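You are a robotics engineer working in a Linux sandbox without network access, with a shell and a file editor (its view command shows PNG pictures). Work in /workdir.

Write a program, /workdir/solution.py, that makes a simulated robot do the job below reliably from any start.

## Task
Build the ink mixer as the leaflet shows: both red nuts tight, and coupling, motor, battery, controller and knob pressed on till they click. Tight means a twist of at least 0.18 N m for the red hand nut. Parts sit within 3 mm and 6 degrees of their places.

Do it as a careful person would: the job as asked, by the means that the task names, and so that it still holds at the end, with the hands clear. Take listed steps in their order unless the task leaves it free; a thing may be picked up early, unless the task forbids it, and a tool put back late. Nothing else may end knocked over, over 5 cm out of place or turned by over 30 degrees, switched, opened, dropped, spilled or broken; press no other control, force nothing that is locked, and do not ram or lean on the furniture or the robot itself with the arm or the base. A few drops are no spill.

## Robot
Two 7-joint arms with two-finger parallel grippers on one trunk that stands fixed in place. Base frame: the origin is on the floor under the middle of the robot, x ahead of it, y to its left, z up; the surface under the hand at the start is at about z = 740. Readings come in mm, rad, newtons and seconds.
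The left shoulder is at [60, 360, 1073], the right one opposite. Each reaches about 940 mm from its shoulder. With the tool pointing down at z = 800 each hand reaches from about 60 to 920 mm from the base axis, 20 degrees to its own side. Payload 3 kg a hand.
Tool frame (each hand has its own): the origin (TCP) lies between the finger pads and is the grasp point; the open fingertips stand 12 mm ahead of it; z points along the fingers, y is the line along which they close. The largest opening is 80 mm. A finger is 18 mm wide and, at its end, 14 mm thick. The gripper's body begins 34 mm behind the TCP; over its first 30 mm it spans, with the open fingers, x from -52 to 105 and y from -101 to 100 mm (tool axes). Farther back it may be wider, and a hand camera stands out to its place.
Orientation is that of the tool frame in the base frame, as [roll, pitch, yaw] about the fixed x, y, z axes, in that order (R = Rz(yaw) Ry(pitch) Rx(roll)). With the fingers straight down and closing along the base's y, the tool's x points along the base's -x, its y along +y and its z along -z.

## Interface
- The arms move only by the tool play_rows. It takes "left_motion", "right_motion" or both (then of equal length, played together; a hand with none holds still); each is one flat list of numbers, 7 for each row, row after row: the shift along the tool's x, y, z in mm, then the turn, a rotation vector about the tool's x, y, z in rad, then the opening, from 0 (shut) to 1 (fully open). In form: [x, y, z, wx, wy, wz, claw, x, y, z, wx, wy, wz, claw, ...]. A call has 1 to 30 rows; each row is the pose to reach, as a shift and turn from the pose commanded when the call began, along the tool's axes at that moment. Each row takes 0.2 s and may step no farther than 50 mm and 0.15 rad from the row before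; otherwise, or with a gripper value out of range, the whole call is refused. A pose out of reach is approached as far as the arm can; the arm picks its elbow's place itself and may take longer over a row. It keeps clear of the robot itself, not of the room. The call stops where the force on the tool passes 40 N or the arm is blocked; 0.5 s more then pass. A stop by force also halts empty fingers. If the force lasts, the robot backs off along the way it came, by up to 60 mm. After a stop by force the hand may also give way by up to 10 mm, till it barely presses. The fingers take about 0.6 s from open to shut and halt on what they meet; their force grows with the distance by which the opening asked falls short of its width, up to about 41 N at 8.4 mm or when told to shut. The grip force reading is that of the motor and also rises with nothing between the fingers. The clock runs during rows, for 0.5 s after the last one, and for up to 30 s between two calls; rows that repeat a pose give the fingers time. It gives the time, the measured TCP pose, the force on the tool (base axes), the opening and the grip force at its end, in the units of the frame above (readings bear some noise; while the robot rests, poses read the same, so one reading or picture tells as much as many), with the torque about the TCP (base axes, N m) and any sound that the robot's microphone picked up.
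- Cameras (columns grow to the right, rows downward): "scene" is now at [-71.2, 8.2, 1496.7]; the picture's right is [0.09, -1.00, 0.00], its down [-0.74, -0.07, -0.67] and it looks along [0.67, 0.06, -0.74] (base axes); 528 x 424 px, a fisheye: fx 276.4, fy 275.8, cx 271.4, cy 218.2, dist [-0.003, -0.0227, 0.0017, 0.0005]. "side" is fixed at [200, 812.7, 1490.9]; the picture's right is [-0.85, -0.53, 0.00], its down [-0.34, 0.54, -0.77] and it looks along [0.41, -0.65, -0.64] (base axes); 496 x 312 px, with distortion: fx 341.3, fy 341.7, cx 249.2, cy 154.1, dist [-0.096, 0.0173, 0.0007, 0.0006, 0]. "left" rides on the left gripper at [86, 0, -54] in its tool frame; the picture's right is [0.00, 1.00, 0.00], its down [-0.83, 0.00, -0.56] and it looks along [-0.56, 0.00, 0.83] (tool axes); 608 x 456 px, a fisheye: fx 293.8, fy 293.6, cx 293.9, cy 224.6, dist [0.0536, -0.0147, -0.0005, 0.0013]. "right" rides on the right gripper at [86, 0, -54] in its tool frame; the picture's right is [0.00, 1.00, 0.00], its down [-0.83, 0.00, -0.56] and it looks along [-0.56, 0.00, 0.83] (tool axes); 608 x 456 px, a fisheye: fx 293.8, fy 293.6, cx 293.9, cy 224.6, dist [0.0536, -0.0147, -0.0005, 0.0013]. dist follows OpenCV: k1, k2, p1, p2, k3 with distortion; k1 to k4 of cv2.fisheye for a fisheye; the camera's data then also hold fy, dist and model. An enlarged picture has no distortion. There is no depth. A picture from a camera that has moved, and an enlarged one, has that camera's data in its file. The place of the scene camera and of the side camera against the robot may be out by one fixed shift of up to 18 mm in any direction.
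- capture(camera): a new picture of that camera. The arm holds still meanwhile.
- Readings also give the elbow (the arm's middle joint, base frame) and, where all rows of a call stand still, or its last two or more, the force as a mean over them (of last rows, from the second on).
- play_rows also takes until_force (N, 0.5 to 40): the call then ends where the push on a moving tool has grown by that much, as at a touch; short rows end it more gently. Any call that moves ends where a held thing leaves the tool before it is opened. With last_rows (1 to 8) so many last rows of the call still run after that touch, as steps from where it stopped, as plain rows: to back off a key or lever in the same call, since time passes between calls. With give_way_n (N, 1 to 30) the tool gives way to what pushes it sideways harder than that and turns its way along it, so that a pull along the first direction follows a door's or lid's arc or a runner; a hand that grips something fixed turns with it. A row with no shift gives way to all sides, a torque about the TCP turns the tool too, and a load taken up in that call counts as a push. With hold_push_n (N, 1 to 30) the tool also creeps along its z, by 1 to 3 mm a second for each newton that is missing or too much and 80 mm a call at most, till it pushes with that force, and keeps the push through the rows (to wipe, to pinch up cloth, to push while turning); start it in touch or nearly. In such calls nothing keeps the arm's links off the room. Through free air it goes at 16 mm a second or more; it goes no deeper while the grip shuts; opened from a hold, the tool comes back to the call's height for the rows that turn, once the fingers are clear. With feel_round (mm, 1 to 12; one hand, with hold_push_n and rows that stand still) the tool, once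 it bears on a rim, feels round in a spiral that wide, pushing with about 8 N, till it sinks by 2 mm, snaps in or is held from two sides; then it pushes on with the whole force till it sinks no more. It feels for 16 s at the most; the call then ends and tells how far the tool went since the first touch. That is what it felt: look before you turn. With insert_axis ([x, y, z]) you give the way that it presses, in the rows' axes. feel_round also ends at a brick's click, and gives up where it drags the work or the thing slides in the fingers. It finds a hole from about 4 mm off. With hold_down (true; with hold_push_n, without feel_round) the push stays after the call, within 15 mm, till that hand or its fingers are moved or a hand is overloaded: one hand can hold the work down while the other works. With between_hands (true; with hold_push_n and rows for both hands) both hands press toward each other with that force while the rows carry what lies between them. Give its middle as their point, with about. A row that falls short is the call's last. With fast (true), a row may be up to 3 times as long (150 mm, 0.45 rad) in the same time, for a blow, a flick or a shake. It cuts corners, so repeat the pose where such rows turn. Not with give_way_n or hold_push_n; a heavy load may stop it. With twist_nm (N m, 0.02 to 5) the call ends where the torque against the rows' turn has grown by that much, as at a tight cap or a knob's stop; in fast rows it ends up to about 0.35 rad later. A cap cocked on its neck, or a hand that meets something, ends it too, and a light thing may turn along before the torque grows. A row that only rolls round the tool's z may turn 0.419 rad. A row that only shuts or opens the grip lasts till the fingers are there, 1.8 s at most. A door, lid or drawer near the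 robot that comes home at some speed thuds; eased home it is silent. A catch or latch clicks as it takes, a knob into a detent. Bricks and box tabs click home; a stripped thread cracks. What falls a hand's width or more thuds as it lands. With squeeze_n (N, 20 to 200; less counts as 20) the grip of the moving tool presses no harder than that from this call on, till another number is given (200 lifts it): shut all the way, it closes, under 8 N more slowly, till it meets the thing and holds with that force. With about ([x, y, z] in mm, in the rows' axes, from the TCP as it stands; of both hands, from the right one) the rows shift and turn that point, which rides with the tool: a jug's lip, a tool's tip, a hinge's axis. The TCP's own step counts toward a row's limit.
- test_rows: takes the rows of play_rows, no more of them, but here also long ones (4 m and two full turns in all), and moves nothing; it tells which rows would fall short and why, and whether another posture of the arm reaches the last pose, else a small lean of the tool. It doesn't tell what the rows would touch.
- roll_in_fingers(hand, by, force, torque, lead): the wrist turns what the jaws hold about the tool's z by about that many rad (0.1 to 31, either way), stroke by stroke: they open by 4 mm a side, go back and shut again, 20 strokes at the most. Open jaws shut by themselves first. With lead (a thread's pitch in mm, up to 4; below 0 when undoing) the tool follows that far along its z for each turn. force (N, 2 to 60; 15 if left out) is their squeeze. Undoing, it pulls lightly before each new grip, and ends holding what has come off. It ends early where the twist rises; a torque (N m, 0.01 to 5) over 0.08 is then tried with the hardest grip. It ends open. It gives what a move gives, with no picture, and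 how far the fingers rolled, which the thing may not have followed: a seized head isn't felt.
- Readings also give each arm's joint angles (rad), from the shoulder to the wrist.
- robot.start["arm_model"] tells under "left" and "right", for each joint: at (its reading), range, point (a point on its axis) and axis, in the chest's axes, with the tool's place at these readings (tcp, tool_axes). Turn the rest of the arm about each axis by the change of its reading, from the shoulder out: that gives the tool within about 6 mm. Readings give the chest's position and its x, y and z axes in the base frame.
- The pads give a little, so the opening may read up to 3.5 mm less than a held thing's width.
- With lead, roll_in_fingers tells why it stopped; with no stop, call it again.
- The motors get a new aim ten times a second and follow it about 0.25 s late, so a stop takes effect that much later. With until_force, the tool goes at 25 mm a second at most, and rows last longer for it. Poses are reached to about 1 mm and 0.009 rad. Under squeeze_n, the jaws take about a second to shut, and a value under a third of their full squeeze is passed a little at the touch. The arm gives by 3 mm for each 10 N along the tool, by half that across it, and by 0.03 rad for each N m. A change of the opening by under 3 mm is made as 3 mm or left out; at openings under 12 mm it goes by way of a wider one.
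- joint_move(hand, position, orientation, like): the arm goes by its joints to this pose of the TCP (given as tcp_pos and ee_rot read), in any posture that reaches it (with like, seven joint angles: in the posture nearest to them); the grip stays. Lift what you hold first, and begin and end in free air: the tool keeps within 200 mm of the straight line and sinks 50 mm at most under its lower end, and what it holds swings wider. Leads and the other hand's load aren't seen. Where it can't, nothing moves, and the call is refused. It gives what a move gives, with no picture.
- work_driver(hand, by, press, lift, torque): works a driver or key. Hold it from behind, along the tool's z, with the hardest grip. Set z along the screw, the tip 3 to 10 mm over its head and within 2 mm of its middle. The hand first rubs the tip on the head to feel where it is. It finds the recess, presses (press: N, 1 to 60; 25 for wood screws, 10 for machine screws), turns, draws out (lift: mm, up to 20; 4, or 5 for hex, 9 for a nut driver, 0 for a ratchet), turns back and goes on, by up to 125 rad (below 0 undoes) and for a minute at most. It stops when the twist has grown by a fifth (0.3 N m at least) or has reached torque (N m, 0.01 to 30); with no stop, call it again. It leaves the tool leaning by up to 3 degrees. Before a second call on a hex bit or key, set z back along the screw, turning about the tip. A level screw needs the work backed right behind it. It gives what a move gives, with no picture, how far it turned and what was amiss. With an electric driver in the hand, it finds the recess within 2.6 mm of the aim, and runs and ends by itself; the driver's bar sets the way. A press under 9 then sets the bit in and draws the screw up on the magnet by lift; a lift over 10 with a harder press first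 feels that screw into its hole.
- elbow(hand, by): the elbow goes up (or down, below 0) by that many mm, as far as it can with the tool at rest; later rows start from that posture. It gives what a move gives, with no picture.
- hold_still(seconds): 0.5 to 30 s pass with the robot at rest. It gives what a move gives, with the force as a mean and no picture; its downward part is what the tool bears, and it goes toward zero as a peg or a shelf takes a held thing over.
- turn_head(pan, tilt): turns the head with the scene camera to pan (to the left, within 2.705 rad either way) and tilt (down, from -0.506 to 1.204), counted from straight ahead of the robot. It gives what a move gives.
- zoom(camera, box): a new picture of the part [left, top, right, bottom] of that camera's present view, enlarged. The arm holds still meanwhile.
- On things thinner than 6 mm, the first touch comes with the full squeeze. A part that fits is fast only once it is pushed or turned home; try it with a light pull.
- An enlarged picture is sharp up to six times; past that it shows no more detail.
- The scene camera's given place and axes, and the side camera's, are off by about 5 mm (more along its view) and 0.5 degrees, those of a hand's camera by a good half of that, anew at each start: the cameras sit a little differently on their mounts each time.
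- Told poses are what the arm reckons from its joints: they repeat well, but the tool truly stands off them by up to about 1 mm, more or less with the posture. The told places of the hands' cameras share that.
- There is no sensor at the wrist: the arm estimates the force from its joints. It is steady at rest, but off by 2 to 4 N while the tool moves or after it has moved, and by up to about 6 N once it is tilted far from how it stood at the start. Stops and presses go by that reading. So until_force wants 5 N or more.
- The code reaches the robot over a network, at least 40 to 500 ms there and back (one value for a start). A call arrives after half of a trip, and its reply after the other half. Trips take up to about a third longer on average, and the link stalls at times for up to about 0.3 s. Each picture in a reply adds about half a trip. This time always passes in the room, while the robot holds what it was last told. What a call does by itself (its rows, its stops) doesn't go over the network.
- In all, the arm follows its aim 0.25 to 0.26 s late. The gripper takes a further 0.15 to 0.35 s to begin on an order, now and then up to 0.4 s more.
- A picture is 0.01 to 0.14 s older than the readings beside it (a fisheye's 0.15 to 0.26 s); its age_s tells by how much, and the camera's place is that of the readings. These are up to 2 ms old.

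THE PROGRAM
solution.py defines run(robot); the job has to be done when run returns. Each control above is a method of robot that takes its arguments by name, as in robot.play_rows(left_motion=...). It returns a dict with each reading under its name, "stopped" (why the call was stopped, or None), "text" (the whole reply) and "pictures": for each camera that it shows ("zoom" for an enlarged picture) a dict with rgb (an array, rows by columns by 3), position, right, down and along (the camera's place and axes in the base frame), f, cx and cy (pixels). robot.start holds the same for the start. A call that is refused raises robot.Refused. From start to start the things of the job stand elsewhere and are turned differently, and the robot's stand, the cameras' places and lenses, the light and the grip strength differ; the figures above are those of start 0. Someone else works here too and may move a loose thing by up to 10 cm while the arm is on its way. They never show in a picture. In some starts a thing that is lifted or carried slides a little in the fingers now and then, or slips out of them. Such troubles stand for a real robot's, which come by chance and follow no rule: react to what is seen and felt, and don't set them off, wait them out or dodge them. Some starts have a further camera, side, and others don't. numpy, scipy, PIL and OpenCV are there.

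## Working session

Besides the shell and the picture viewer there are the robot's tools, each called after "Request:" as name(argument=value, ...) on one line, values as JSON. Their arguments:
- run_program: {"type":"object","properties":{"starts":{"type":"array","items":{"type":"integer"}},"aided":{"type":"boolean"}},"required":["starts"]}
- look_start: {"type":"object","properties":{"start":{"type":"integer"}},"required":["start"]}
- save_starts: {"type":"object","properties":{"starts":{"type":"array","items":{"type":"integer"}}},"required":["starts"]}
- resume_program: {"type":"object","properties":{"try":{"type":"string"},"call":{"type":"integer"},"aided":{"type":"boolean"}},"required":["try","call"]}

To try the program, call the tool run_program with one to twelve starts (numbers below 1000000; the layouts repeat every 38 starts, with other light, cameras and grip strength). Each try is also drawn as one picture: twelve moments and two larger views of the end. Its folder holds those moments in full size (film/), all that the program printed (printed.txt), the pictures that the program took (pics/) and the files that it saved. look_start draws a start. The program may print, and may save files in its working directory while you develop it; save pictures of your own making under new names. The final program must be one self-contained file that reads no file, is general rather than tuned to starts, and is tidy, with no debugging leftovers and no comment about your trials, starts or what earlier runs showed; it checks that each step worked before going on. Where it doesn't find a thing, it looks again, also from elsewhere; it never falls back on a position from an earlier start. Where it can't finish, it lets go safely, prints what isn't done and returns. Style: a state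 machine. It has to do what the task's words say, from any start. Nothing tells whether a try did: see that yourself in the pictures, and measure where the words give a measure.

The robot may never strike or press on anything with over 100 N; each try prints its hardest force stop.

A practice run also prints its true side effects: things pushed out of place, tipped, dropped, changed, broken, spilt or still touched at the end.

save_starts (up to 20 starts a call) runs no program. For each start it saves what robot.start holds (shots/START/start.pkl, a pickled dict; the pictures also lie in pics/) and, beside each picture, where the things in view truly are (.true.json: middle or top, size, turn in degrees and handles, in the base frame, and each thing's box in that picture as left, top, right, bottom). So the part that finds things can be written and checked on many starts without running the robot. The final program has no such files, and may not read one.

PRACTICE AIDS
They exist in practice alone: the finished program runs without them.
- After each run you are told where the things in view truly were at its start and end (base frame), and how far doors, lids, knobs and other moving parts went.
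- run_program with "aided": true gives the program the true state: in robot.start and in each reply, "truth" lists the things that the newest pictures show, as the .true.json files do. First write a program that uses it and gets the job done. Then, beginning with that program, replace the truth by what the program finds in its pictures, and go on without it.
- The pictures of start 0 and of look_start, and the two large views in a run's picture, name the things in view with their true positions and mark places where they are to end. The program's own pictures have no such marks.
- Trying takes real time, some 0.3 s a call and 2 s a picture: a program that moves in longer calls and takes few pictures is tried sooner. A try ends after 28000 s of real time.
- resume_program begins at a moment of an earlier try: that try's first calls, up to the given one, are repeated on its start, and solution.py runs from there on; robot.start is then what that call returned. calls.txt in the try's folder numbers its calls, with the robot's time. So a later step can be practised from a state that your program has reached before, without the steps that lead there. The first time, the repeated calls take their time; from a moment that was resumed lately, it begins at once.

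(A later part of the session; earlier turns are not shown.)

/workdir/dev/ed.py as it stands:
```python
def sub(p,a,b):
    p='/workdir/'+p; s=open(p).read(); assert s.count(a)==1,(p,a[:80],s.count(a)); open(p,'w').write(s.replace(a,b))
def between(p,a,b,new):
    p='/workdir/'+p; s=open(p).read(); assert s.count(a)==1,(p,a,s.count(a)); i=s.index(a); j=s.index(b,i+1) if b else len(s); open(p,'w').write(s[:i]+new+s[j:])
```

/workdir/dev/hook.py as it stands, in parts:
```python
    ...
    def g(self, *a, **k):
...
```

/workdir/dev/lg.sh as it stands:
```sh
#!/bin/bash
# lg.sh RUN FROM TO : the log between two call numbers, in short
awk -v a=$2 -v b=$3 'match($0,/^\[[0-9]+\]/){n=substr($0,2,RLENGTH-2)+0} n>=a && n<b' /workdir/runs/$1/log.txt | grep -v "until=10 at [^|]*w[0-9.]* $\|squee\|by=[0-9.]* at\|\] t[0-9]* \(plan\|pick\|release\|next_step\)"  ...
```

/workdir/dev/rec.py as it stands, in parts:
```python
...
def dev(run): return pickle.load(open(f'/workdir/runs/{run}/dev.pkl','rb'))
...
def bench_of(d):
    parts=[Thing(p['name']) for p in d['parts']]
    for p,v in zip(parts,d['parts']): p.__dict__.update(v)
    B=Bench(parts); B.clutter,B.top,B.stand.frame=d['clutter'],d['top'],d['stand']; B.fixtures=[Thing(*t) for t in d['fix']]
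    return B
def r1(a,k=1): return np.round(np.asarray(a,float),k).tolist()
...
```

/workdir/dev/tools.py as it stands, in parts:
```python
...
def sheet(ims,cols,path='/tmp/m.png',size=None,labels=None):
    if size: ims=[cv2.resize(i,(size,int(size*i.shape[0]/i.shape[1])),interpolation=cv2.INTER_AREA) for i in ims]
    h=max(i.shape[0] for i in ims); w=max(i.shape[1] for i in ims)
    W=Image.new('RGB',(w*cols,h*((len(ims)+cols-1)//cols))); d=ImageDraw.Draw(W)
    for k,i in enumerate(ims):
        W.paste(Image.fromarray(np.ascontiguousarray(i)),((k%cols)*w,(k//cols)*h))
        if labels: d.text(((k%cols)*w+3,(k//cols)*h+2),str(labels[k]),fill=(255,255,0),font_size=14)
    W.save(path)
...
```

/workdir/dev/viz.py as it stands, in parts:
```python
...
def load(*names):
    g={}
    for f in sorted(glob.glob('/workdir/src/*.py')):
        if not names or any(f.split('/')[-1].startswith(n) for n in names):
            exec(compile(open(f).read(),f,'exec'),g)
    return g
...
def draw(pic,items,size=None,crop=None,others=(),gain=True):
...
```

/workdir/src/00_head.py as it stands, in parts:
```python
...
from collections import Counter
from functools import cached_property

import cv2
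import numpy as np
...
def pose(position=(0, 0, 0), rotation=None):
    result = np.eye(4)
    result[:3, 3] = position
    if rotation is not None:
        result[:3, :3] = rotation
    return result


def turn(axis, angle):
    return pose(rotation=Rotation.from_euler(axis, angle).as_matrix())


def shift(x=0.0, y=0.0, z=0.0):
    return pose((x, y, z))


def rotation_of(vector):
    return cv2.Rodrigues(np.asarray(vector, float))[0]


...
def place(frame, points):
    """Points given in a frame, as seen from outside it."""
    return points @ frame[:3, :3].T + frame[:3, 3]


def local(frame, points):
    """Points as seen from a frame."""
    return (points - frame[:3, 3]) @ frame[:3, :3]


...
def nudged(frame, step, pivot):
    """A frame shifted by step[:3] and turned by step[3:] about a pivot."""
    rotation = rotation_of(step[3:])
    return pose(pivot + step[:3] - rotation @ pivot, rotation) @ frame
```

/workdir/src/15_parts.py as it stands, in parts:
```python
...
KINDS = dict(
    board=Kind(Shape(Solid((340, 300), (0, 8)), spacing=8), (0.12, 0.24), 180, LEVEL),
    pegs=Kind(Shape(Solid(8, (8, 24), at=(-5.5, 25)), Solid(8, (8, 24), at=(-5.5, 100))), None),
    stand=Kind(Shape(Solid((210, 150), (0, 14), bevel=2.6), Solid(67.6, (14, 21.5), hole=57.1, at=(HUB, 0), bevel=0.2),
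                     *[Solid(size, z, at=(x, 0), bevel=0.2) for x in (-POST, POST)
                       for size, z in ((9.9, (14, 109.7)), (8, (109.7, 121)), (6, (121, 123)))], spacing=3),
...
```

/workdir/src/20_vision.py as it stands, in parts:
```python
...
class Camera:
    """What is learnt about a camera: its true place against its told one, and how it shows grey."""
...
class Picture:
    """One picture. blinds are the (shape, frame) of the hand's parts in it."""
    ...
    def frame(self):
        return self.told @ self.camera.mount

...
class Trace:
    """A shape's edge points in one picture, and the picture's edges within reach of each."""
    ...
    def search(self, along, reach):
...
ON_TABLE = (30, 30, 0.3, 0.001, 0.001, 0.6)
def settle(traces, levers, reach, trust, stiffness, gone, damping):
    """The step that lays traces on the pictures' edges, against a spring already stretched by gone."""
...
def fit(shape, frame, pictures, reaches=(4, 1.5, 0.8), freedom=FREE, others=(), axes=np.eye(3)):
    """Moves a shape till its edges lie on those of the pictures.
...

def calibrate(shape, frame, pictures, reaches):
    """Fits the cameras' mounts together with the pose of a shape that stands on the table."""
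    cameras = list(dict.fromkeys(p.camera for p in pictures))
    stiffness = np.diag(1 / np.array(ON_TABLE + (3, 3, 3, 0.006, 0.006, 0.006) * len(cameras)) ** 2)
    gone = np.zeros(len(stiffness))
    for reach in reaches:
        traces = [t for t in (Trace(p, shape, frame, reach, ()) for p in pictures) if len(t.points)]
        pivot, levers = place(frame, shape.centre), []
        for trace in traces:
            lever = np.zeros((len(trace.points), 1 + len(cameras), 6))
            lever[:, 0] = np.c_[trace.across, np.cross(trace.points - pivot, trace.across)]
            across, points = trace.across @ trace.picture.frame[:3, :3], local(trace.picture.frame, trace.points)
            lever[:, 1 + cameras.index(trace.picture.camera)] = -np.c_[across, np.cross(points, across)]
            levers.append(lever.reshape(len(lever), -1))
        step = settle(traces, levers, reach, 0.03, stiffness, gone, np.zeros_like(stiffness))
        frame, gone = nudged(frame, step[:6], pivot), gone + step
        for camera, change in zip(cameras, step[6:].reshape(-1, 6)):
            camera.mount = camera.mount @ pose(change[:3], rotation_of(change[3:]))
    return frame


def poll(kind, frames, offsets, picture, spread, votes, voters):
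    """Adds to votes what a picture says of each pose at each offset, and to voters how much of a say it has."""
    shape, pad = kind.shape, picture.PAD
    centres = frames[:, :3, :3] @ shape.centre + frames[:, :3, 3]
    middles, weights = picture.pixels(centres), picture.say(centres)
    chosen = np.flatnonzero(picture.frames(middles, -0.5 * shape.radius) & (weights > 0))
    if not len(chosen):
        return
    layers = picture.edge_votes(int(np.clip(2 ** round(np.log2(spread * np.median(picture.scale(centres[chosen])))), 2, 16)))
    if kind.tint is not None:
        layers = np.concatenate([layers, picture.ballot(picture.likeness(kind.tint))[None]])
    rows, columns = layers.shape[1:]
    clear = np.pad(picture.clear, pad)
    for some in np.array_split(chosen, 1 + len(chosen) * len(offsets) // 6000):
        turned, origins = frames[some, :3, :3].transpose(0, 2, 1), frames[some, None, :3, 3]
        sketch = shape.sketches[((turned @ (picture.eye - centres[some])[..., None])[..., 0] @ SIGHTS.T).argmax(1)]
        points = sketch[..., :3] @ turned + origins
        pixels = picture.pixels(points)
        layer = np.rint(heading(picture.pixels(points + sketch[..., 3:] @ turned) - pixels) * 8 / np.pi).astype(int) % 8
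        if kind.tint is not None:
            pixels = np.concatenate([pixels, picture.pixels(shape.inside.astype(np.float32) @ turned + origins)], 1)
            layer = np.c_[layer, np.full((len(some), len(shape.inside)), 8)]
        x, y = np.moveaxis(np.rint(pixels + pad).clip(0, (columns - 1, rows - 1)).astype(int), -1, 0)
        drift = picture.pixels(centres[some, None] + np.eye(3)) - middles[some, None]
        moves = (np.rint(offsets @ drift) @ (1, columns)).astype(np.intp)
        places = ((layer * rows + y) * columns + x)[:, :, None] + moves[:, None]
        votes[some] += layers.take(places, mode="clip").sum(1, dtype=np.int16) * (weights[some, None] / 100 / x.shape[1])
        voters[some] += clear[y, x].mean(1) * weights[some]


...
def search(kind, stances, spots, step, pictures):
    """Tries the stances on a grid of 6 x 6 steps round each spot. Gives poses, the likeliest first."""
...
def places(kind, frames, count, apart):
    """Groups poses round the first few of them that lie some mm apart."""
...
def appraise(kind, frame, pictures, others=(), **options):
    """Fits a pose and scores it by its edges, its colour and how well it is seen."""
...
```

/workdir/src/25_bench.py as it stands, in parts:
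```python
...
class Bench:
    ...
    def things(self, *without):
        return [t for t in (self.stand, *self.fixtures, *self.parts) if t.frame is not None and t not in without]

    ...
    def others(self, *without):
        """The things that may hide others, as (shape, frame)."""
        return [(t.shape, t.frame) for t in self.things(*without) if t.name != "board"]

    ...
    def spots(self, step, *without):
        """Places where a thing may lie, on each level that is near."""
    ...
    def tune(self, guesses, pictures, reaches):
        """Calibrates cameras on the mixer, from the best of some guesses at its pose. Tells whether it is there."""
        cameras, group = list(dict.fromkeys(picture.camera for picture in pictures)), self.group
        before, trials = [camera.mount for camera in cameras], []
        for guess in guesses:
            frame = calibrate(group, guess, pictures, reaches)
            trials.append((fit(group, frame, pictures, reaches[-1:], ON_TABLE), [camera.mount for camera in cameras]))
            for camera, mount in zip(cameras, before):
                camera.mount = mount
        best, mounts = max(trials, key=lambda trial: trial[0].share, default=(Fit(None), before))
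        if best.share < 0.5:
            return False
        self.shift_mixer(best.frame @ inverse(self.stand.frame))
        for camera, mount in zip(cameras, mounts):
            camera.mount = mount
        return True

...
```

```bash
cd /workdir; cat runs/027*/log.txt | cut -c1-200
```

```text
[47] t138 next_step nut
[47] t138 clear_lane 
[47] t138 draw_stand 
     track_mixer [50] True sh0.81 d[-0.6, -0.8, -0.9] rot[-4.0, -2.0, 4.0]
     #52 l until=10 at [745.8, 212.7, 767.0] F[1.0, -0.0, 2.0] w13.7 
  start [746.3, 212.4, 767.2] [3.2, -1.0, 1.0] 26.6 0.2 x [0.57, 0.82, 0.09] z [0.05, 0.07, -1.0]
  lag [3.9, 6.5, 0.5] F [11.7, 10.6, -0.4] M [0.03, 0.26, -0.27] 26.7 None
  lag [3.7, 7.8, 0.3] F [12.4, 12.5, -1.4] M [0.06, 0.29, -0.26] 26.6 None
  lag [4.2, 8.3, 0.2] F [8.8, 15.9, 4.9] M [0.18, 0.29, -0.22] 26.6 None
  lag [4.1, 8.2, 0.5] F [8.6, 13.6, 2.4] M [-0.04, -0.08, 0.04] 26.6 None
  lag [4.2, 9.2, 0.3] F [9.6, 17.8, 1.4] M [0.26, 0.17, -0.21] 26.5 None
  lag [4.0, 8.9, 0.3] F [10.5, 14.3, 0.2] M [0.31, 0.26, 0.01] 26.5 None
  lag [4.4, 9.3, 0.2] F [12.0, 14.0, -1.6] M [0.09, -0.1, -0.16] 26.4 None
  lag [4.8, 9.3, 0.7] F [8.3, 13.6, -0.3] M [0.0, 0.16, -0.3] 26.3 None
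  lag [4.6, 9.3, 0.3] F [9.7, 15.0, 0.9] M [0.19, 0.16, 0.14] 26.2 None
  lag [4.6, 9.7, 0.2] F [9.1, 16.4, 4.6] M [0.12, 0.05, 0.04] 26.2 None
  lag [4.7, 9.5, 0.5] F [9.1, 17.4, 2.7] M [0.24, -0.16, 0.04] 26.3 None
  lag [5.1, 9.5, 0.1] F [8.6, 14.5, 1.2] M [0.03, 0.27, -0.33] 26.4 None
  lag [4.8, 9.6, 0.1] F [8.0, 17.4, 6.6] M [0.16, 0.27, 0.03] 26.5 None
  lag [5.3, 9.6, 0.0] F [12.0, 15.6, 2.9] M [0.23, 0.27, -0.08] 26.5 None
  lag [5.2, 9.3, 0.2] F [9.3, 18.5, 4.8] M [0.04, -0.02, -0.02] 26.7 None
  lag [5.1, 9.1, 0.0] F [13.1, 15.0, -5.1] M [-0.07, 0.15, -0.26] 26.7 None
  lag [4.7, 8.6, 0.0] F [10.1, 17.1, 1.8] M [-0.04, 0.13, -0.18] 26.8 None
  lag [4.7, 8.6, 0.0] F [10.1, 17.1, 1.8] M [-0.02, 0.13, -0.17] 26.8 None
     track_mixer [75] True sh0.83 d[-0.4, -0.3, -0.2] rot[0.0, 1.0, 23.0]
[75] t181 <lambda> 
```

```bash
cd /workdir/dev; python3 - <<'E'
from ed import *
between('src/20_vision.py','def calibrate(','def poll(','''def calibrate(things, pictures, reaches):
    """Fits the cameras' mounts together with the poses of some (shape, frame) that stand on the table."""
    cameras, frames = list(dict.fromkeys(p.camera for p in pictures)), [frame for _, frame in things]
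    stiffness = np.diag(1 / np.array(ON_TABLE * len(things) + (3, 3, 3, 0.006, 0.006, 0.006) * len(cameras)) ** 2)
    gone = np.zeros(len(stiffness))
    for reach in reaches:
        traces, levers = [], []
        pivots = [place(frame, shape.centre) for (shape, _), frame in zip(things, frames)]
        for index, picture in product(range(len(things)), pictures):
            trace = Trace(picture, things[index][0], frames[index], reach, ())
            if len(trace.points):
                lever = np.zeros((len(trace.points), len(things) + len(cameras), 6))
                lever[:, index] = np.c_[trace.across, np.cross(trace.points - pivots[index], trace.across)]
                across, points = trace.across @ picture.frame[:3, :3], local(picture.frame, trace.points)
                lever[:, len(things) + cameras.index(picture.camera)] = -np.c_[across, np.cross(points, across)]
                traces.append(trace)
                levers.append(lever.reshape(len(lever), -1))
        step = settle(traces, levers, reach, 0.03, stiffness, gone, np.zeros_like(stiffness))
        gone, steps = gone + step, step.reshape(-1, 6)
        frames = [nudged(*each) for each in zip(frames, steps, pivots)]
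        for camera, change in zip(cameras, steps[len(things):]):
            camera.mount = camera.mount @ pose(change[:3], rotation_of(change[3:]))
    return frames


''')
sub('src/00_head.py','from functools import cached_property\n','from functools import cached_property\nfrom itertools import product\n')
sub('src/25_bench.py','frame = calibrate(group, guess, pictures, reaches)','frame = calibrate([(group, guess)], pictures, reaches)[0]')
E
cat > b6.py <<'E'
from rec import *
for run in sys.argv[1:]:
    d=dev(run); r=[r for r in d['recs'] if r['what']=='read_survey'][0]
    cams={}; P=[picture(run,q,cams.setdefault(i//6,Camera())) for i,q in enumerate(r['pics'])]
    A=d['snaps'][1]['arms']
    for i in (0,1): cams[i].mount,cams[i].grey=A[i][:2]
    B=bench_of(r['after']); B.fixtures=[]
    for p in B.parts: p.frame=None
    kind=KINDS['board']; stances=np.array([turn("z", a) for a in np.radians(np.arange(-12, 13, 1.5))])
    F=[]
    for group in places(kind, search(kind, stances, B.spots(24, B.stand), 4, P), 2, 290):
        F.append(max((appraise(kind, e[0], P, B.others(), reaches=(8, 4, 1.5), freedom=ON_TABLE) for e in places(kind, group, 4, 8)), key=lambda e: e.share))
    fin=[a[0] for a in d['snaps'][-1]['arms']]
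    err=lambda: [r1(cams[i].mount[:3,3]-fin[i][:3,3]) for i in (0,1)]
    e0=err(); fr=calibrate([(B.stand.shape,B.stand.frame)]+[(kind.shape,f.frame) for f in F],P,(8,5,3,1.5))
    print(run[4:],e0,'->',err(),['%.2f>%.2f'%(f.share,fit(kind.shape,g,P,(1.5,),ON_TABLE).share) for f,g in zip(F,fr[1:])],[r1(g[:2,3],0) for g in fr[1:]],flush=True)
E
ls ../runs/*/dev.pkl | grep "02[3-6]" | cut -d/ -f3 | xargs -P2 -n4 python3 b6.py
```

```text
start42 [[-0.1, -0.3, -0.3], [0.2, -0.0, -0.3]] -> [[0.2, 0.5, -0.2], [0.7, 0.1, -0.4]] ['0.70>0.75', '0.83>0.82'] [[673.0, -83.0], [681.0, 516.0]]
start39 [[-0.1, 0.2, 0.2], [1.0, 0.6, 0.6]] -> [[0.5, 1.0, -0.1], [0.6, 0.8, 0.6]] ['0.68>0.67', '0.64>0.68'] [[730.0, 466.0], [730.0, -132.0]]
start51 [[-0.2, -0.3, -0.2], [0.4, -1.6, 0.4]] -> [[0.4, -0.2, 0.4], [0.1, -0.5, 0.1]] ['0.60>0.66', '0.62>0.61'] [[681.0, 414.0], [680.0, -176.0]]
start40 [[-0.0, 0.1, 0.0], [1.9, 0.3, 0.4]] -> [[0.5, -0.1, 0.0], [0.8, 0.8, 0.4]] ['0.70>0.73', '0.73>0.71'] [[731.0, 415.0], [731.0, -175.0]]
start52 [[0.7, 0.6, 0.6], [-0.4, -0.4, 0.1]] -> [[0.8, 0.7, 0.6], [-1.2, -0.4, 0.2]] ['0.72>0.72', '0.68>0.68'] [[781.0, 364.0], [772.0, -229.0]]
start55 [[0.4, 0.3, 0.4], [0.7, 0.6, -0.3]] -> [[0.6, 1.4, 0.1], [0.4, 0.8, -0.3]] ['0.72>0.77', '0.73>0.69'] [[731.0, 364.0], [731.0, -225.0]]
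start60 [[0.5, 0.4, 0.5], [1.1, 0.2, -0.0]] -> [[0.2, 0.8, 0.4], [0.4, 0.3, -0.1]] ['0.75>0.75', '0.76>0.72'] [[730.0, 414.0], [730.0, -175.0]]
start64 [[0.5, 0.6, -0.4], [0.8, -0.7, 0.8]] -> [[0.5, 0.4, 0.2], [0.3, -0.1, 0.4]] ['0.72>0.73', '0.66>0.70'] [[780.0, 465.0], [780.0, -124.0]]
start63 [[-0.2, -0.9, -0.5], [1.2, -0.1, 0.7]] -> [[0.3, -0.6, -0.4], [0.4, 0.3, 0.5]] ['0.66>0.69', '0.64>0.64'] [[775.0, -115.0], [780.0, 466.0]]
start119 [[0.6, 1.6, 0.7], [0.7, 0.2, 0.6]] -> [[0.8, 0.9, 0.3], [0.5, 0.2, 1.0]] ['0.63>0.66', '0.72>0.69'] [[729.0, 365.0], [720.0, -221.0]]
start75 [[-0.0, 0.1, -0.1], [0.4, 0.4, 0.0]] -> [[0.2, -0.0, 0.0], [0.5, 0.5, 0.1]] ['0.70>0.70', '0.72>0.70'] [[671.0, 311.0], [680.0, -275.0]]
start122 [[-0.5, 1.2, 0.9], [0.7, -0.3, 4.0]] -> [[0.5, 1.9, -0.1], [-0.4, 1.7, -0.5]] ['0.77>0.79', '0.44>0.73'] [[720.0, 531.0], [730.0, -75.0]]
start125 [[-0.1, -0.1, -0.1], [0.1, 0.3, 1.2]] -> [[0.5, 0.5, 0.3], [0.3, -0.1, 0.8]] ['0.59>0.64', '0.78>0.76'] [[680.0, 365.0], [681.0, -225.0]]
start83 [[0.5, -0.3, -0.3], [0.7, 0.6, 0.0]] -> [[0.8, 0.6, -0.4], [0.6, 0.8, -0.0]] ['0.58>0.61', '0.73>0.68'] [[730.0, 365.0], [730.0, -225.0]]
start126 [[0.2, 0.6, 0.2], [0.7, -0.3, -0.1]] -> [[0.2, 1.3, -0.2], [0.1, 0.7, 0.0]] ['0.60>0.61', '0.72>0.74'] [[681.0, 365.0], [681.0, -226.0]]
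start91 [[0.2, -0.3, -0.4], [0.5, 0.9, -0.2]] -> [[0.8, 0.3, -0.5], [0.5, 0.9, -0.3]] ['0.67>0.68', '0.73>0.71'] [[730.0, 465.0], [730.0, -125.0]]
start130 [[0.3, -0.7, -0.2], [0.1, 0.7, 0.2]] -> [[0.6, -0.0, -0.1], [0.6, 0.9, 0.2]] ['0.63>0.65', '0.79>0.78'] [[680.0, 316.0], [680.0, -274.0]]
start132 [[-0.7, -0.3, -0.2], [1.1, -0.1, 1.5]] -> [[0.2, -0.1, 0.3], [0.4, -0.4, 1.5]] ['0.58>0.62', '0.69>0.68'] [[780.0, 366.0], [781.0, -225.0]]
```

```bash
cd /workdir; dev/lg.sh 026_start122 381 415 220; echo; dev/lg.sh 026_start130 494 560 220; echo; dev/lg.sh 026_start119 405 440 220; echo; grep -B8 -A6 "out of reach" runs/026_start125/log.txt | cut -c1-260
```

```text
[381] t1288 locate coupling
recognise [384, 386] [607.1, 555.6, 746.8] L0.0 sh0.71 ev91 sc0.40 rival [603.1, 567.5, 761.3] L97.9 sh0.35 ev-14 sc0.19
SEAT left w24 z15 tilt 0->0 lean 0->0 to [632.0, 112.0]
TRAVEL SHORT left miss 7 to [607.0, 556.0, 802.0] tilt 0 joints [-0.14, 0.54, -0.2, 2.08, 0.21, 0.53, -0.38]
[388] t1308 locate coupling
recognise [390, 393] [607.0, 555.4, 746.6] L0.0 sh0.84 ev130 sc0.57 rival [605.6, 550.0, 757.9] L78.6 sh0.38 ev-7 sc0.23
SEAT left w24 z15 tilt 0->0 lean 0->0 to [632.0, 112.0]
TRAVEL SHORT left miss 7 to [607.0, 555.0, 802.0] tilt 0 joints [-0.44, 0.53, 0.09, 2.1, -0.09, 0.5, -1.75]
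[396] t1332 search coupling
review [398, 400, 403, 405] 
found cou(607,555 L3) mot(666,516 L89) bat(683,-123 L91) con(715,-201 L176) kno(589,-203 L1)
[405] t1358 locate coupling
recognise [408, 412] [606.9, 555.4, 746.9] L0.0 sh0.85 ev133 sc0.53 rival [608.1, 556.5, 763.9] L171.1 sh0.41 ev4 sc0.27
SEAT left w24 z15 tilt -0->0 lean 0->0 to [632.0, 112.0]

[494] t1478 locate knob
recognise [497, 499] [468.5, -351.7, 739.7] L0.0 sh0.86 ev108 sc0.64 rival [468.6, -351.7, 757.3] L179.5 sh0.67 ev76 sc0.49
SEAT right w24 z16 tilt -8->-8 lean 0->0 to [584.0, -20.0]
#503 r until=10 at [468.3, -352.0, 759.4] F[0.0, -1.0, 0.0] w41.9 row 3: TOUCH
[504] t1502 locate knob
recognise [506, 508] [468.5, -351.7, 739.5] L0.0 sh0.87 ev112 sc0.63 rival [468.5, -351.6, 757.1] L179.6 sh0.70 ev84 sc0.52
SEAT right w24 z16 tilt -8->-8 lean 0->0 to [584.0, -20.0]
#513 r until=10 at [468.2, -352.1, 761.2] F[0.0, -2.0, 1.0] w41.9 row 3: TOUCH
[514] t1527 search knob
review [516, 518, 521, 523] 
found kno(468,-352 L0)
[523] t1553 locate knob
recognise [525, 529] [468.6, -351.8, 739.8] L0.0 sh0.87 ev110 sc0.64 rival [468.6, -351.8, 757.4] L179.7 sh0.69 ev81 sc0.52
SEAT right w24 z16 tilt -8->-8 lean 0->0 to [584.0, -20.0]
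#533 r until=10 at [468.3, -352.9, 759.7] F[0.0, -2.0, 1.0] w41.9 row 3: TOUCH
[534] t1578 locate knob
recognise [536, 539] [468.7, -351.7, 739.8] L0.0 sh0.85 ev106 sc0.63 rival [468.8, -351.4, 757.2] L178.6 sh0.66 ev75 sc0.49
SEAT right w24 z16 tilt -15->-15 lean 0->0 to [584.0, -20.0]
[545] t1604 carry knob
measure_hold [547] True sh0.85 d[0.2, -0.0, -0.2] rot[0.0, -7.0, -0.0]
track_mixer [547] True sh0.76 d[-0.0, -0.4, 0.0] rot[0.0, 1.0, 2.0]
[547] t1610 insert knob
#549 r until=7 at [585.0, -19.9, 890.8] F[1.0, -2.0, 0.0] w22.8 row 2: TOUCH
[549] t1614 press knob
#550 r until=30 at [584.6, -19.5, 889.5] F[1.0, -3.0, 0.0] w22.8 heard: snap | row 16: TOUCH
[552] t1621 check knob
track_mixer [554, 557] True sh0.76 d[-0.1, 0.3, 0.4] rot[-0.0, -1.0, 1.0]
seat error [-0.1, 0.0, 0.0] [584.4, -19.7, 874.2] L0.0 sh0.81 ev98 sc0.60 fast
[557] t1631 review 
track_mixer [561, 563, 566] True sh0.66 d[0.2, 0.2, -0.3] rot[0.0, -0.0, -4.0]

[406] t1305 locate battery
recognise [408, 410] [439.7, -108.9, 740.3] L0.0 sh0.82 ev275 sc0.52 rival [440.2, -109.5, 776.8] L178.2 sh0.75 ev184 sc0.43
SEAT left w50 z30 tilt 15->15 lean 0->0 to [594.0, 123.0]
[417] t1333 locate battery
recognise [421, 425] [451.5, -110.6, 766.2] L89.9 sh0.22 ev-102 sc0.10 rival [449.0, -80.9, 781.5] L179.8 sh0.19 ev-106 sc0.09
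[425] t1360 search battery
review [427, 429, 432, 434] 
found bat(471,-40 L1) con(674,-160 L0) kno(625,-336 L0)
[434] t1389 locate battery
recognise [437, 440] [470.8, -40.3, 740.7] L0.0 sh0.86 ev307 sc0.49 rival [470.3, -39.9, 777.9] L177.8 sh0.73 ev166 sc0.41

     recognise [265, 267] [517.2, -394.6, 755.4] L89.6 sh0.78 ev94 sc0.58 rival [517.7, -405.4, 742.9] L3.3 sh0.43 ev9 sc0.31
[267] t963 plan nut
     STAGE right w28 z14 tilt 42->-29 lean 90->19 to [458.0, -412.0]
[267] t963 pick nut
     #272 r until=10 at [518.7, -409.3, 770.0] F[-1.0, 1.0, 0.0] w46.0 
     #273 r until=10 at [518.4, -409.1, 756.8] F[1.0, 2.0, 1.0] w46.0 
     #274 r squee=200 at [518.4, -409.2, 756.9] F[1.0, 1.0, 1.0] w27.0 
[275] t985 set_down nut
     #277 r hand=right by=54.134418643952586 at [460.6, -410.2, 785.8] F[1.0, 0.0, -0.0] w27.0 right hand out of reach, approached as far as the arm can: row 1
     measure_hold [279] True sh0.79 d[-0.6, -0.0, 1.1] rot[0.0, -11.0, -0.0]
     #280 r until=8 at [459.8, -410.4, 762.2] F[1.0, 0.0, 1.0] w27.0 
     #281 r until=5 at [458.8, -410.0, 757.8] F[-1.0, -0.0, -0.0] w27.0 row 6 (right hand): TOUCH
[283] t1003 next_step nut
[283] t1003 locate nut
     recognise [285, 287] [455.2, -411.7, 741.4] L0.0 sh0.84 ev126 sc0.62 rival [455.1, -411.1, 765.5] L177.3 sh0.54 ev50 sc0.40
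```

```bash
cd /workdir/dev; cat > v1.py <<'E'
from rec import *
run='026_start130'
d=dev(run)
r=[r for r in d['recs'] if r['what']=='review' and r['n']==523][0]; B=bench_of(r['after'])
ims=[draw(picture(run,q),[(f.shape,f.frame) for f in B.fixtures]) for q in r['pics'][:2]]
fs=sorted(glob.glob(f'/workdir/runs/{run}/pics/*_zoom.png'))
sheet(ims,2)
post={p[0]:p for p in d['post']}
for n in(502,503,512,513,532,533,542,543): print(n,post[n][5],post[n][6])
print([(f.name,r1(f.middle)) for f in B.fixtures])
d=dev('026_start122');post={p[0]:p for p in d['post']}
for s in d['snaps']:
    if s['state']=='pick' and s['n'] in(386,393):
        T=shift(z=40)@s['bench']['parts'][s['part']]['frame']@s['move'][1]; p=post[s['n']+1]; print(r1(T[:3,3]),r1(Rotation.from_matrix(T[:3,:3]).as_euler('xyz'),3),p[5],p[6],p[3],post[s['n']-1][3])
E
python3 v1.py
```

```text
502 [468.8, -351.7, 767.1] [-3.14, 0.143, -2.616]
503 [468.3, -352.0, 759.4] [-3.14, 0.14, -2.618]
512 [468.4, -351.3, 767.6] [-3.138, 0.136, -0.52]
513 [468.2, -352.1, 761.2] [-3.136, 0.135, -0.522]
532 [468.3, -351.4, 767.5] [-3.141, 0.139, 2.615]
533 [468.3, -352.9, 759.7] [3.14, 0.141, 2.613]
542 [468.6, -352.5, 768.3] [-3.135, 0.258, 0.527]
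543 [469.0, -352.2, 755.7] [3.138, 0.264, 0.522]
[('board', [679.8, 316.2, 744.0]), ('board', [679.8, -274.5, 744.0]), ('pegs', [674.2, 378.7, 756.0])]
[607.1, 555.6, 801.8] [3.141, -0.0, -3.034] [609.4, 557.0, 807.8] [-3.14, 0.007, -3.03] [-0.136, 0.538, -0.199, 2.084, 0.209, 0.531, -0.377] [0.143, 0.569, -0.469, 2.112, 0.346, 0.433, 0.489]
[607.0, 555.3, 801.6] [-3.141, -0.001, 1.677] [607.5, 554.6, 814.8] [3.14, 0.0, 1.678] [-0.438, 0.508, 0.093, 2.098, -0.086, 0.538, -1.749] [0.244, 0.604, -0.574, 2.101, 0.377, 0.489, 0.827]
```

View /tmp/m.png

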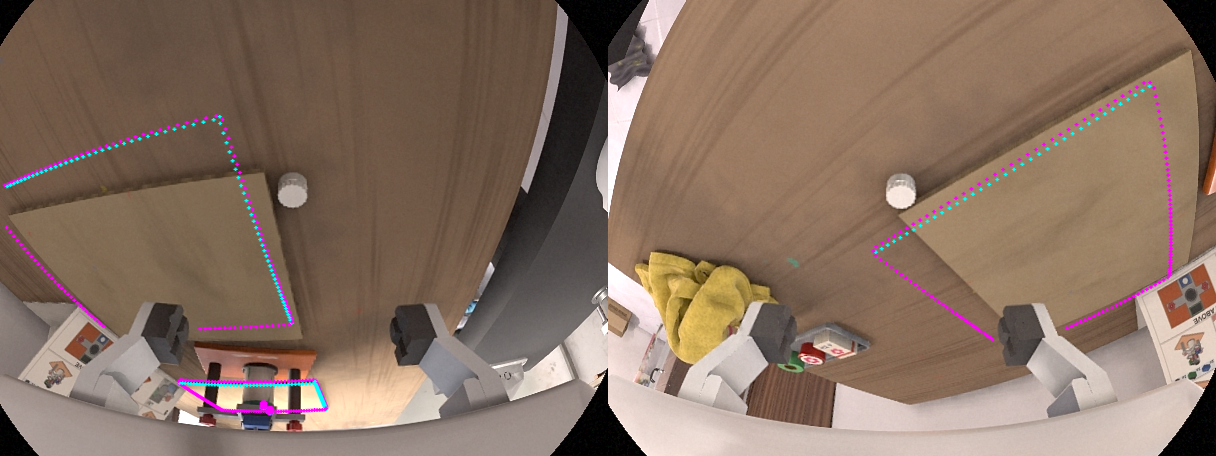

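```bash
cd /workdir; dev/lg.sh 026_start130 237 500 170 | grep -v "track_mixer\|seat err\|\] t[0-9]* \(check\|carry\|insert\|press\)"; head -4 runs/026_start130/log.txt | tail -1
```

```text
[237] t578 locate nut
recognise [241, 243] [570.8, -329.6, 747.8] L0.0 sh0.81 ev118 sc0.60 rival [570.6, -329.6, 771.2] L176.3 sh0.39 ev-2 sc0.29
SEAT right w28 z14 tilt -0->0 lean 0->0 to [537.0, 52.0]
measure_hold [251] True sh0.78 d[-1.4, 0.0, 0.3] rot[-1.0, -10.0, 0.0]
#253 r until=7 at [538.8, 51.4, 876.7] F[1.0, -1.0, 1.0] w27.7 row 2: TOUCH
#254 r hold_=10 feel_=4 at [537.3, 51.6, 873.0] F[0.0, -1.0, 2.0] w27.7 went: [-0.4, -0.2, -3.0] | row 3: SANK
#255 r until=7 at [537.3, 51.6, 873.0] F[1.0, -0.0, 1.0] w27.7 row 1: TOUCH
[255] t618 screw nut
#256 r by=31 lead=1.25 torqu=0.3 at [536.8, 52.0, 868.9] F[-1.0, -2.0, 0.0] w43.9 fingers rolled: 20.071 | strokes: 7
#257 r by=31 lead=1.25 torqu=0.3 at [537.6, 51.9, 866.0] F[-0.0, -0.0, 1.0] w43.2 fingers rolled: 15.708 | strokes: 6
#258 r by=31 lead=1.25 torqu=0.3 at [536.9, 51.9, 865.5] F[1.0, 0.0, 2.0] w42.2 fingers rolled: 2.356 | strokes: 3 | stopped: TWIST
[264] t785 locate nut
recognise [267, 270] [493.9, -123.6, 752.3] L87.2 sh0.78 ev103 sc0.58 rival [470.7, -119.9, 753.3] L90.1 sh0.62 ev51 sc0.46
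STAGE left w28 z14 tilt 39->-29 lean 87->19 to [381.0, -67.0]
[280] t825 set_down nut
measure_hold [284] True sh0.78 d[1.1, 0.0, -0.1] rot[1.0, 30.0, -1.0]
#285 l until=8 at [380.6, -68.5, 764.7] F[2.0, -1.0, 0.0] w27.1 
#286 l until=5 at [381.2, -67.7, 758.8] F[-0.0, 0.0, 0.0] w27.1 row 6: TOUCH
[288] t840 locate nut
recognise [292, 296] [383.3, -68.2, 739.7] L0.0 sh0.81 ev118 sc0.61 rival [383.4, -68.3, 763.8] L179.7 sh0.51 ev40 sc0.38
SEAT left w28 z14 tilt 0->0 lean 0->0 to [681.0, 11.0]
measure_hold [307] True sh0.83 d[-0.3, 0.0, 0.5] rot[0.0, 1.0, 0.0]
#309 l until=7 at [681.3, 11.4, 874.3] F[-0.0, -3.0, 1.0] w27.7 row 2: TOUCH
[309] t894 screw nut
#310 l by=31 lead=1.25 torqu=0.3 at [681.3, 10.9, 871.3] F[1.0, 0.0, -1.0] w43.9 fingers rolled: 18.675 | strokes: 7
#311 l by=31 lead=1.25 torqu=0.3 at [681.4, 10.6, 868.2] F[-0.0, 0.0, -2.0] w43.9 fingers rolled: 15.708 | strokes: 6
#312 l by=31 lead=1.25 torqu=0.3 at [681.5, 10.5, 867.9] F[0.0, 0.0, 0.0] w43.6 fingers rolled: 3.473 | strokes: 4 | stopped: TWIST
[318] t1068 locate coupling
recognise [321, 323] [505.2, 401.6, 745.2] L29.5 sh0.84 ev130 sc0.59 rival [501.3, 410.4, 752.0] L93.3 sh0.34 ev-16 sc0.24
SEAT left w24 z17 tilt 7->30 lean 29->0 to [599.0, 33.0]
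measure_hold [331] True sh0.91 d[-0.3, 0.1, -0.1] rot[-0.0, 26.0, -1.0]
#333 l until=7 at [599.8, 33.3, 886.1] F[2.0, -0.0, -3.0] w23.1 row 2: TOUCH
#334 l until=30 at [601.0, 33.5, 876.0] F[-1.0, -1.0, 4.0] w23.1 heard: snap | row 24: TOUCH
[340] t1120 locate motor
recognise [343, 345] [540.8, 225.9, 773.3] L91.5 sh0.14 ev-313 sc0.07 rival [540.9, 258.7, 746.4] L5.0 sh0.17 ev-321 sc0.09
[345] t1132 search motor
review [347, 349, 352, 354] 
found mot(589,287 L89) bat(709,-435 L111) con(603,-164 L1) kno(468,-352 L0)
[354] t1160 locate motor
recognise [356, 358] [603.4, 248.0, 771.7] L89.9 sh0.68 ev340 sc0.49 rival [564.6, 353.1, 772.2] L90.1 sh0.50 ev122 sc0.34
STAGE left w48 z63 tilt 42->-48 lean 90->0 to [560.0, 250.0]
[365] t1186 set_down motor
measure_hold [368] True sh0.79 d[0.3, 0.2, 0.2] rot[-1.0, -11.0, 1.0]
#369 l until=8 at [559.6, 249.9, 816.6] F[1.0, -1.0, -3.0] w47.9 
#370 l until=5 at [559.8, 249.0, 812.2] F[-2.0, -1.0, -3.0] w47.9 row 6: TOUCH
[372] t1201 locate motor
recognise [374, 376] [559.7, 250.1, 748.0] L0.1 sh0.76 ev532 sc0.50 rival [559.8, 250.0, 827.5] L179.8 sh0.40 ev-4 sc0.26
SEAT left w48 z53 tilt 0->0 lean 0->0 to [600.0, 34.0]
measure_hold [385] True sh0.70 d[0.2, 0.2, 0.4] rot[1.0, -16.0, 0.0]
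#387 l until=7 at [600.3, 34.4, 907.0] F[2.0, -1.0, 0.0] w47.9 row 2: TOUCH
#388 l until=30 at [600.0, 34.6, 905.5] F[2.0, -4.0, -0.0] w47.9 heard: snap | row 17: TOUCH
[395] t1251 locate battery
recognise [399, 403] [710.3, -452.7, 753.7] L70.7 sh0.88 ev289 sc0.66 rival [709.9, -418.7, 765.7] L109.4 sh0.65 ev148 sc0.47
STAGE right w50 z15 tilt 35->-28 lean 71->8 to [620.0, -373.0]
[410] t1284 set_down battery
measure_hold [412] True sh0.49 d[3.3, 0.0, 8.2] rot[-3.0, 172.0, 2.0]
#413 r until=8 at [620.0, -371.9, 779.0] F[1.0, -2.0, 0.0] w49.8 
#414 r until=5 at [620.1, -372.3, 773.0] F[1.0, 1.0, -0.0] w49.8 row 7: TOUCH
[416] t1294 locate battery
recognise [418, 420] [620.0, -353.7, 747.5] L0.1 sh0.84 ev289 sc0.50 rival [619.8, -354.2, 784.2] L179.0 sh0.74 ev166 sc0.43
SEAT right w50 z30 tilt 15->15 lean 0->0 to [615.0, 88.0]
measure_hold [430] True sh0.65 d[0.3, 0.0, 0.1] rot[0.0, 6.0, 0.0]
#432 r until=7 at [615.5, 87.7, 886.8] F[0.0, -1.0, -0.0] w50.2 row 2: TOUCH
#433 r until=30 at [615.6, 88.3, 881.6] F[-1.0, -2.0, 1.0] w50.2 heard: snap | row 21: TOUCH
[439] t1347 locate controller
recognise [442, 444] [592.7, -117.5, 767.6] L89.3 sh0.38 ev-6 sc0.26 rival [598.1, -116.2, 761.1] L84.0 sh0.33 ev-25 sc0.24
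recognise [442, 444, 448] [593.2, -119.9, 747.6] L0.0 sh0.87 ev231 sc0.70 rival [593.3, -119.9, 769.7] L179.4 sh0.90 ev193 sc0.73
recognise [442, 444, 448, 452] [593.2, -119.8, 747.6] L0.1 sh0.87 ev332 sc0.73 rival [593.3, -119.9, 769.6] L179.4 sh0.89 ev280 sc0.75
STAGE right w30 z16 tilt -0->0 lean 0->0 to [560.0, -170.0]
[459] t1399 set_down controller
measure_hold [461] True sh0.91 d[-0.6, 0.0, -0.2] rot[-2.0, -4.0, 0.0]
#462 r until=8 at [559.2, -170.0, 768.2] F[-2.0, -3.0, 2.0] w30.0 
#463 r until=5 at [561.2, -169.9, 762.9] F[-1.0, -2.0, 2.0] w30.0 row 6: TOUCH
[465] t1408 locate controller
recognise [467, 469] [559.7, -169.9, 747.6] L0.0 sh0.90 ev212 sc0.67 rival [559.8, -170.0, 769.6] L179.5 sh0.91 ev181 sc0.68
recognise [467, 469, 472] [559.7, -170.0, 747.6] L0.1 sh0.87 ev305 sc0.70 rival [559.9, -170.1, 769.7] L179.3 sh0.89 ev262 sc0.71
recognise [467, 469, 472, 475] [559.6, -170.2, 747.6] L0.1 sh0.84 ev381 sc0.71 rival [559.7, -170.1, 769.6] L179.5 sh0.86 ev332 sc0.73
SEAT right w40 z24 tilt -30->-30 lean 0->0 to [584.0, -20.0]
measure_hold [483] True sh0.84 d[0.4, 0.0, 0.1] rot[-1.0, -9.0, 1.0]
#485 r until=7 at [584.7, -19.3, 877.1] F[2.0, -1.0, -0.0] w39.3 row 2: TOUCH
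#486 r until=30 at [584.9, -19.0, 875.8] F[2.0, -2.0, 0.0] w39.3 heard: snap | row 16: TOUCH
[494] t1478 locate knob
recognise [497, 499] [468.5, -351.7, 739.7] L0.0 sh0.86 ev108 sc0.64 rival [468.6, -351.7, 757.3] L179.5 sh0.67 ev76 sc0.49
SEAT right w24 z16 tilt -8->-8 lean 0->0 to [584.0, -20.0]
#503 r until=10 at [468.3, -352.0, 759.4] F[0.0, -1.0, 0.0] w41.9 row 3: TOUCH
     found bea(579,491 L10) pad(758,325 L0) lid(806,403 L1) spa(705,462 L0) spa(717,386 L0) bri(755,-250 L0) bus(655,431 L2) nut(571,-330 L1) nut(485,-122 L90) cou(500,402 L31) mot(528,265 L89) bat(709,-435 L111) con(603,-164 L1) kno(468,-352 L0)
```

```bash
cd /workdir/dev; cat > v1.py <<'E'
from rec import *
run='026_start130'
d=dev(run); B=bench_of(d['snaps'][-1]['bench'])
calls=[l.split() for l in open(f'/workdir/runs/{run}/calls.txt')]
ims=[];lab=[]
zs=[int(c[0]) for c in calls if c[3] in('zoom','capture')]
fs=[f for f in sorted(glob.glob(f'/workdir/runs/{run}/pics/*.png')) if not f.split('/')[-1].startswith('000')]
print(len(zs),len(fs))
for n,f in zip(zs,fs):
    if 395<n<449:
        j=json.load(open(f[:-4]+'.json')); j['rgb']=np.array(Image.open(f).convert('RGB')); c=Camera(); c.mount=d['snaps'][-1]['arms'][1][0]
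        ims.append(draw(Picture(j,c),[(b.shape,b.frame) for b in B.fixtures[1:2]])); lab.append(n)
sheet(ims,5,size=330,labels=lab)
post={p[0]:p for p in d['post']}
for n in range(403,428):
    if n in post: print(n,post[n][5],post[n][6])
E
python3 v1.py
```

```text
151 151
404 [710.4, -438.3, 812.7] [-3.133, -0.604, -1.564]
405 [709.6, -439.1, 799.0] [3.14, -0.602, -1.557]
407 [709.7, -438.9, 770.0] [3.14, -0.602, -1.557]
408 [710.6, -438.9, 758.5] [-3.139, -0.611, -1.56]
409 [710.6, -438.8, 758.6] [-3.139, -0.611, -1.56]
410 [710.4, -438.8, 779.3] [-3.137, -0.611, -1.562]
411 [620.3, -370.4, 789.3] [-3.14, 0.49, -1.569]
413 [620.0, -371.9, 779.0] [-3.134, 0.662, -1.571]
414 [620.1, -372.3, 773.0] [-3.135, 0.661, -1.562]
415 [620.1, -372.3, 773.0] [-3.135, 0.661, -1.562]
416 [620.2, -371.8, 802.5] [-3.136, 0.661, -1.564]
417 [622.6, -361.5, 847.9] [3.137, 0.152, -1.742]
419 [623.1, -378.1, 847.4] [3.138, 0.148, 2.089]
421 [620.0, -353.9, 820.7] [3.138, -0.269, -1.552]
422 [620.3, -353.5, 817.6] [-3.142, -0.26, -1.562]
424 [619.9, -353.4, 788.8] [-3.135, -0.262, -1.565]
425 [620.3, -353.9, 777.6] [3.14, -0.26, -1.562]
426 [620.3, -353.9, 777.7] [3.14, -0.26, -1.562]
427 [619.6, -354.4, 797.9] [3.14, -0.26, -1.564]
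```

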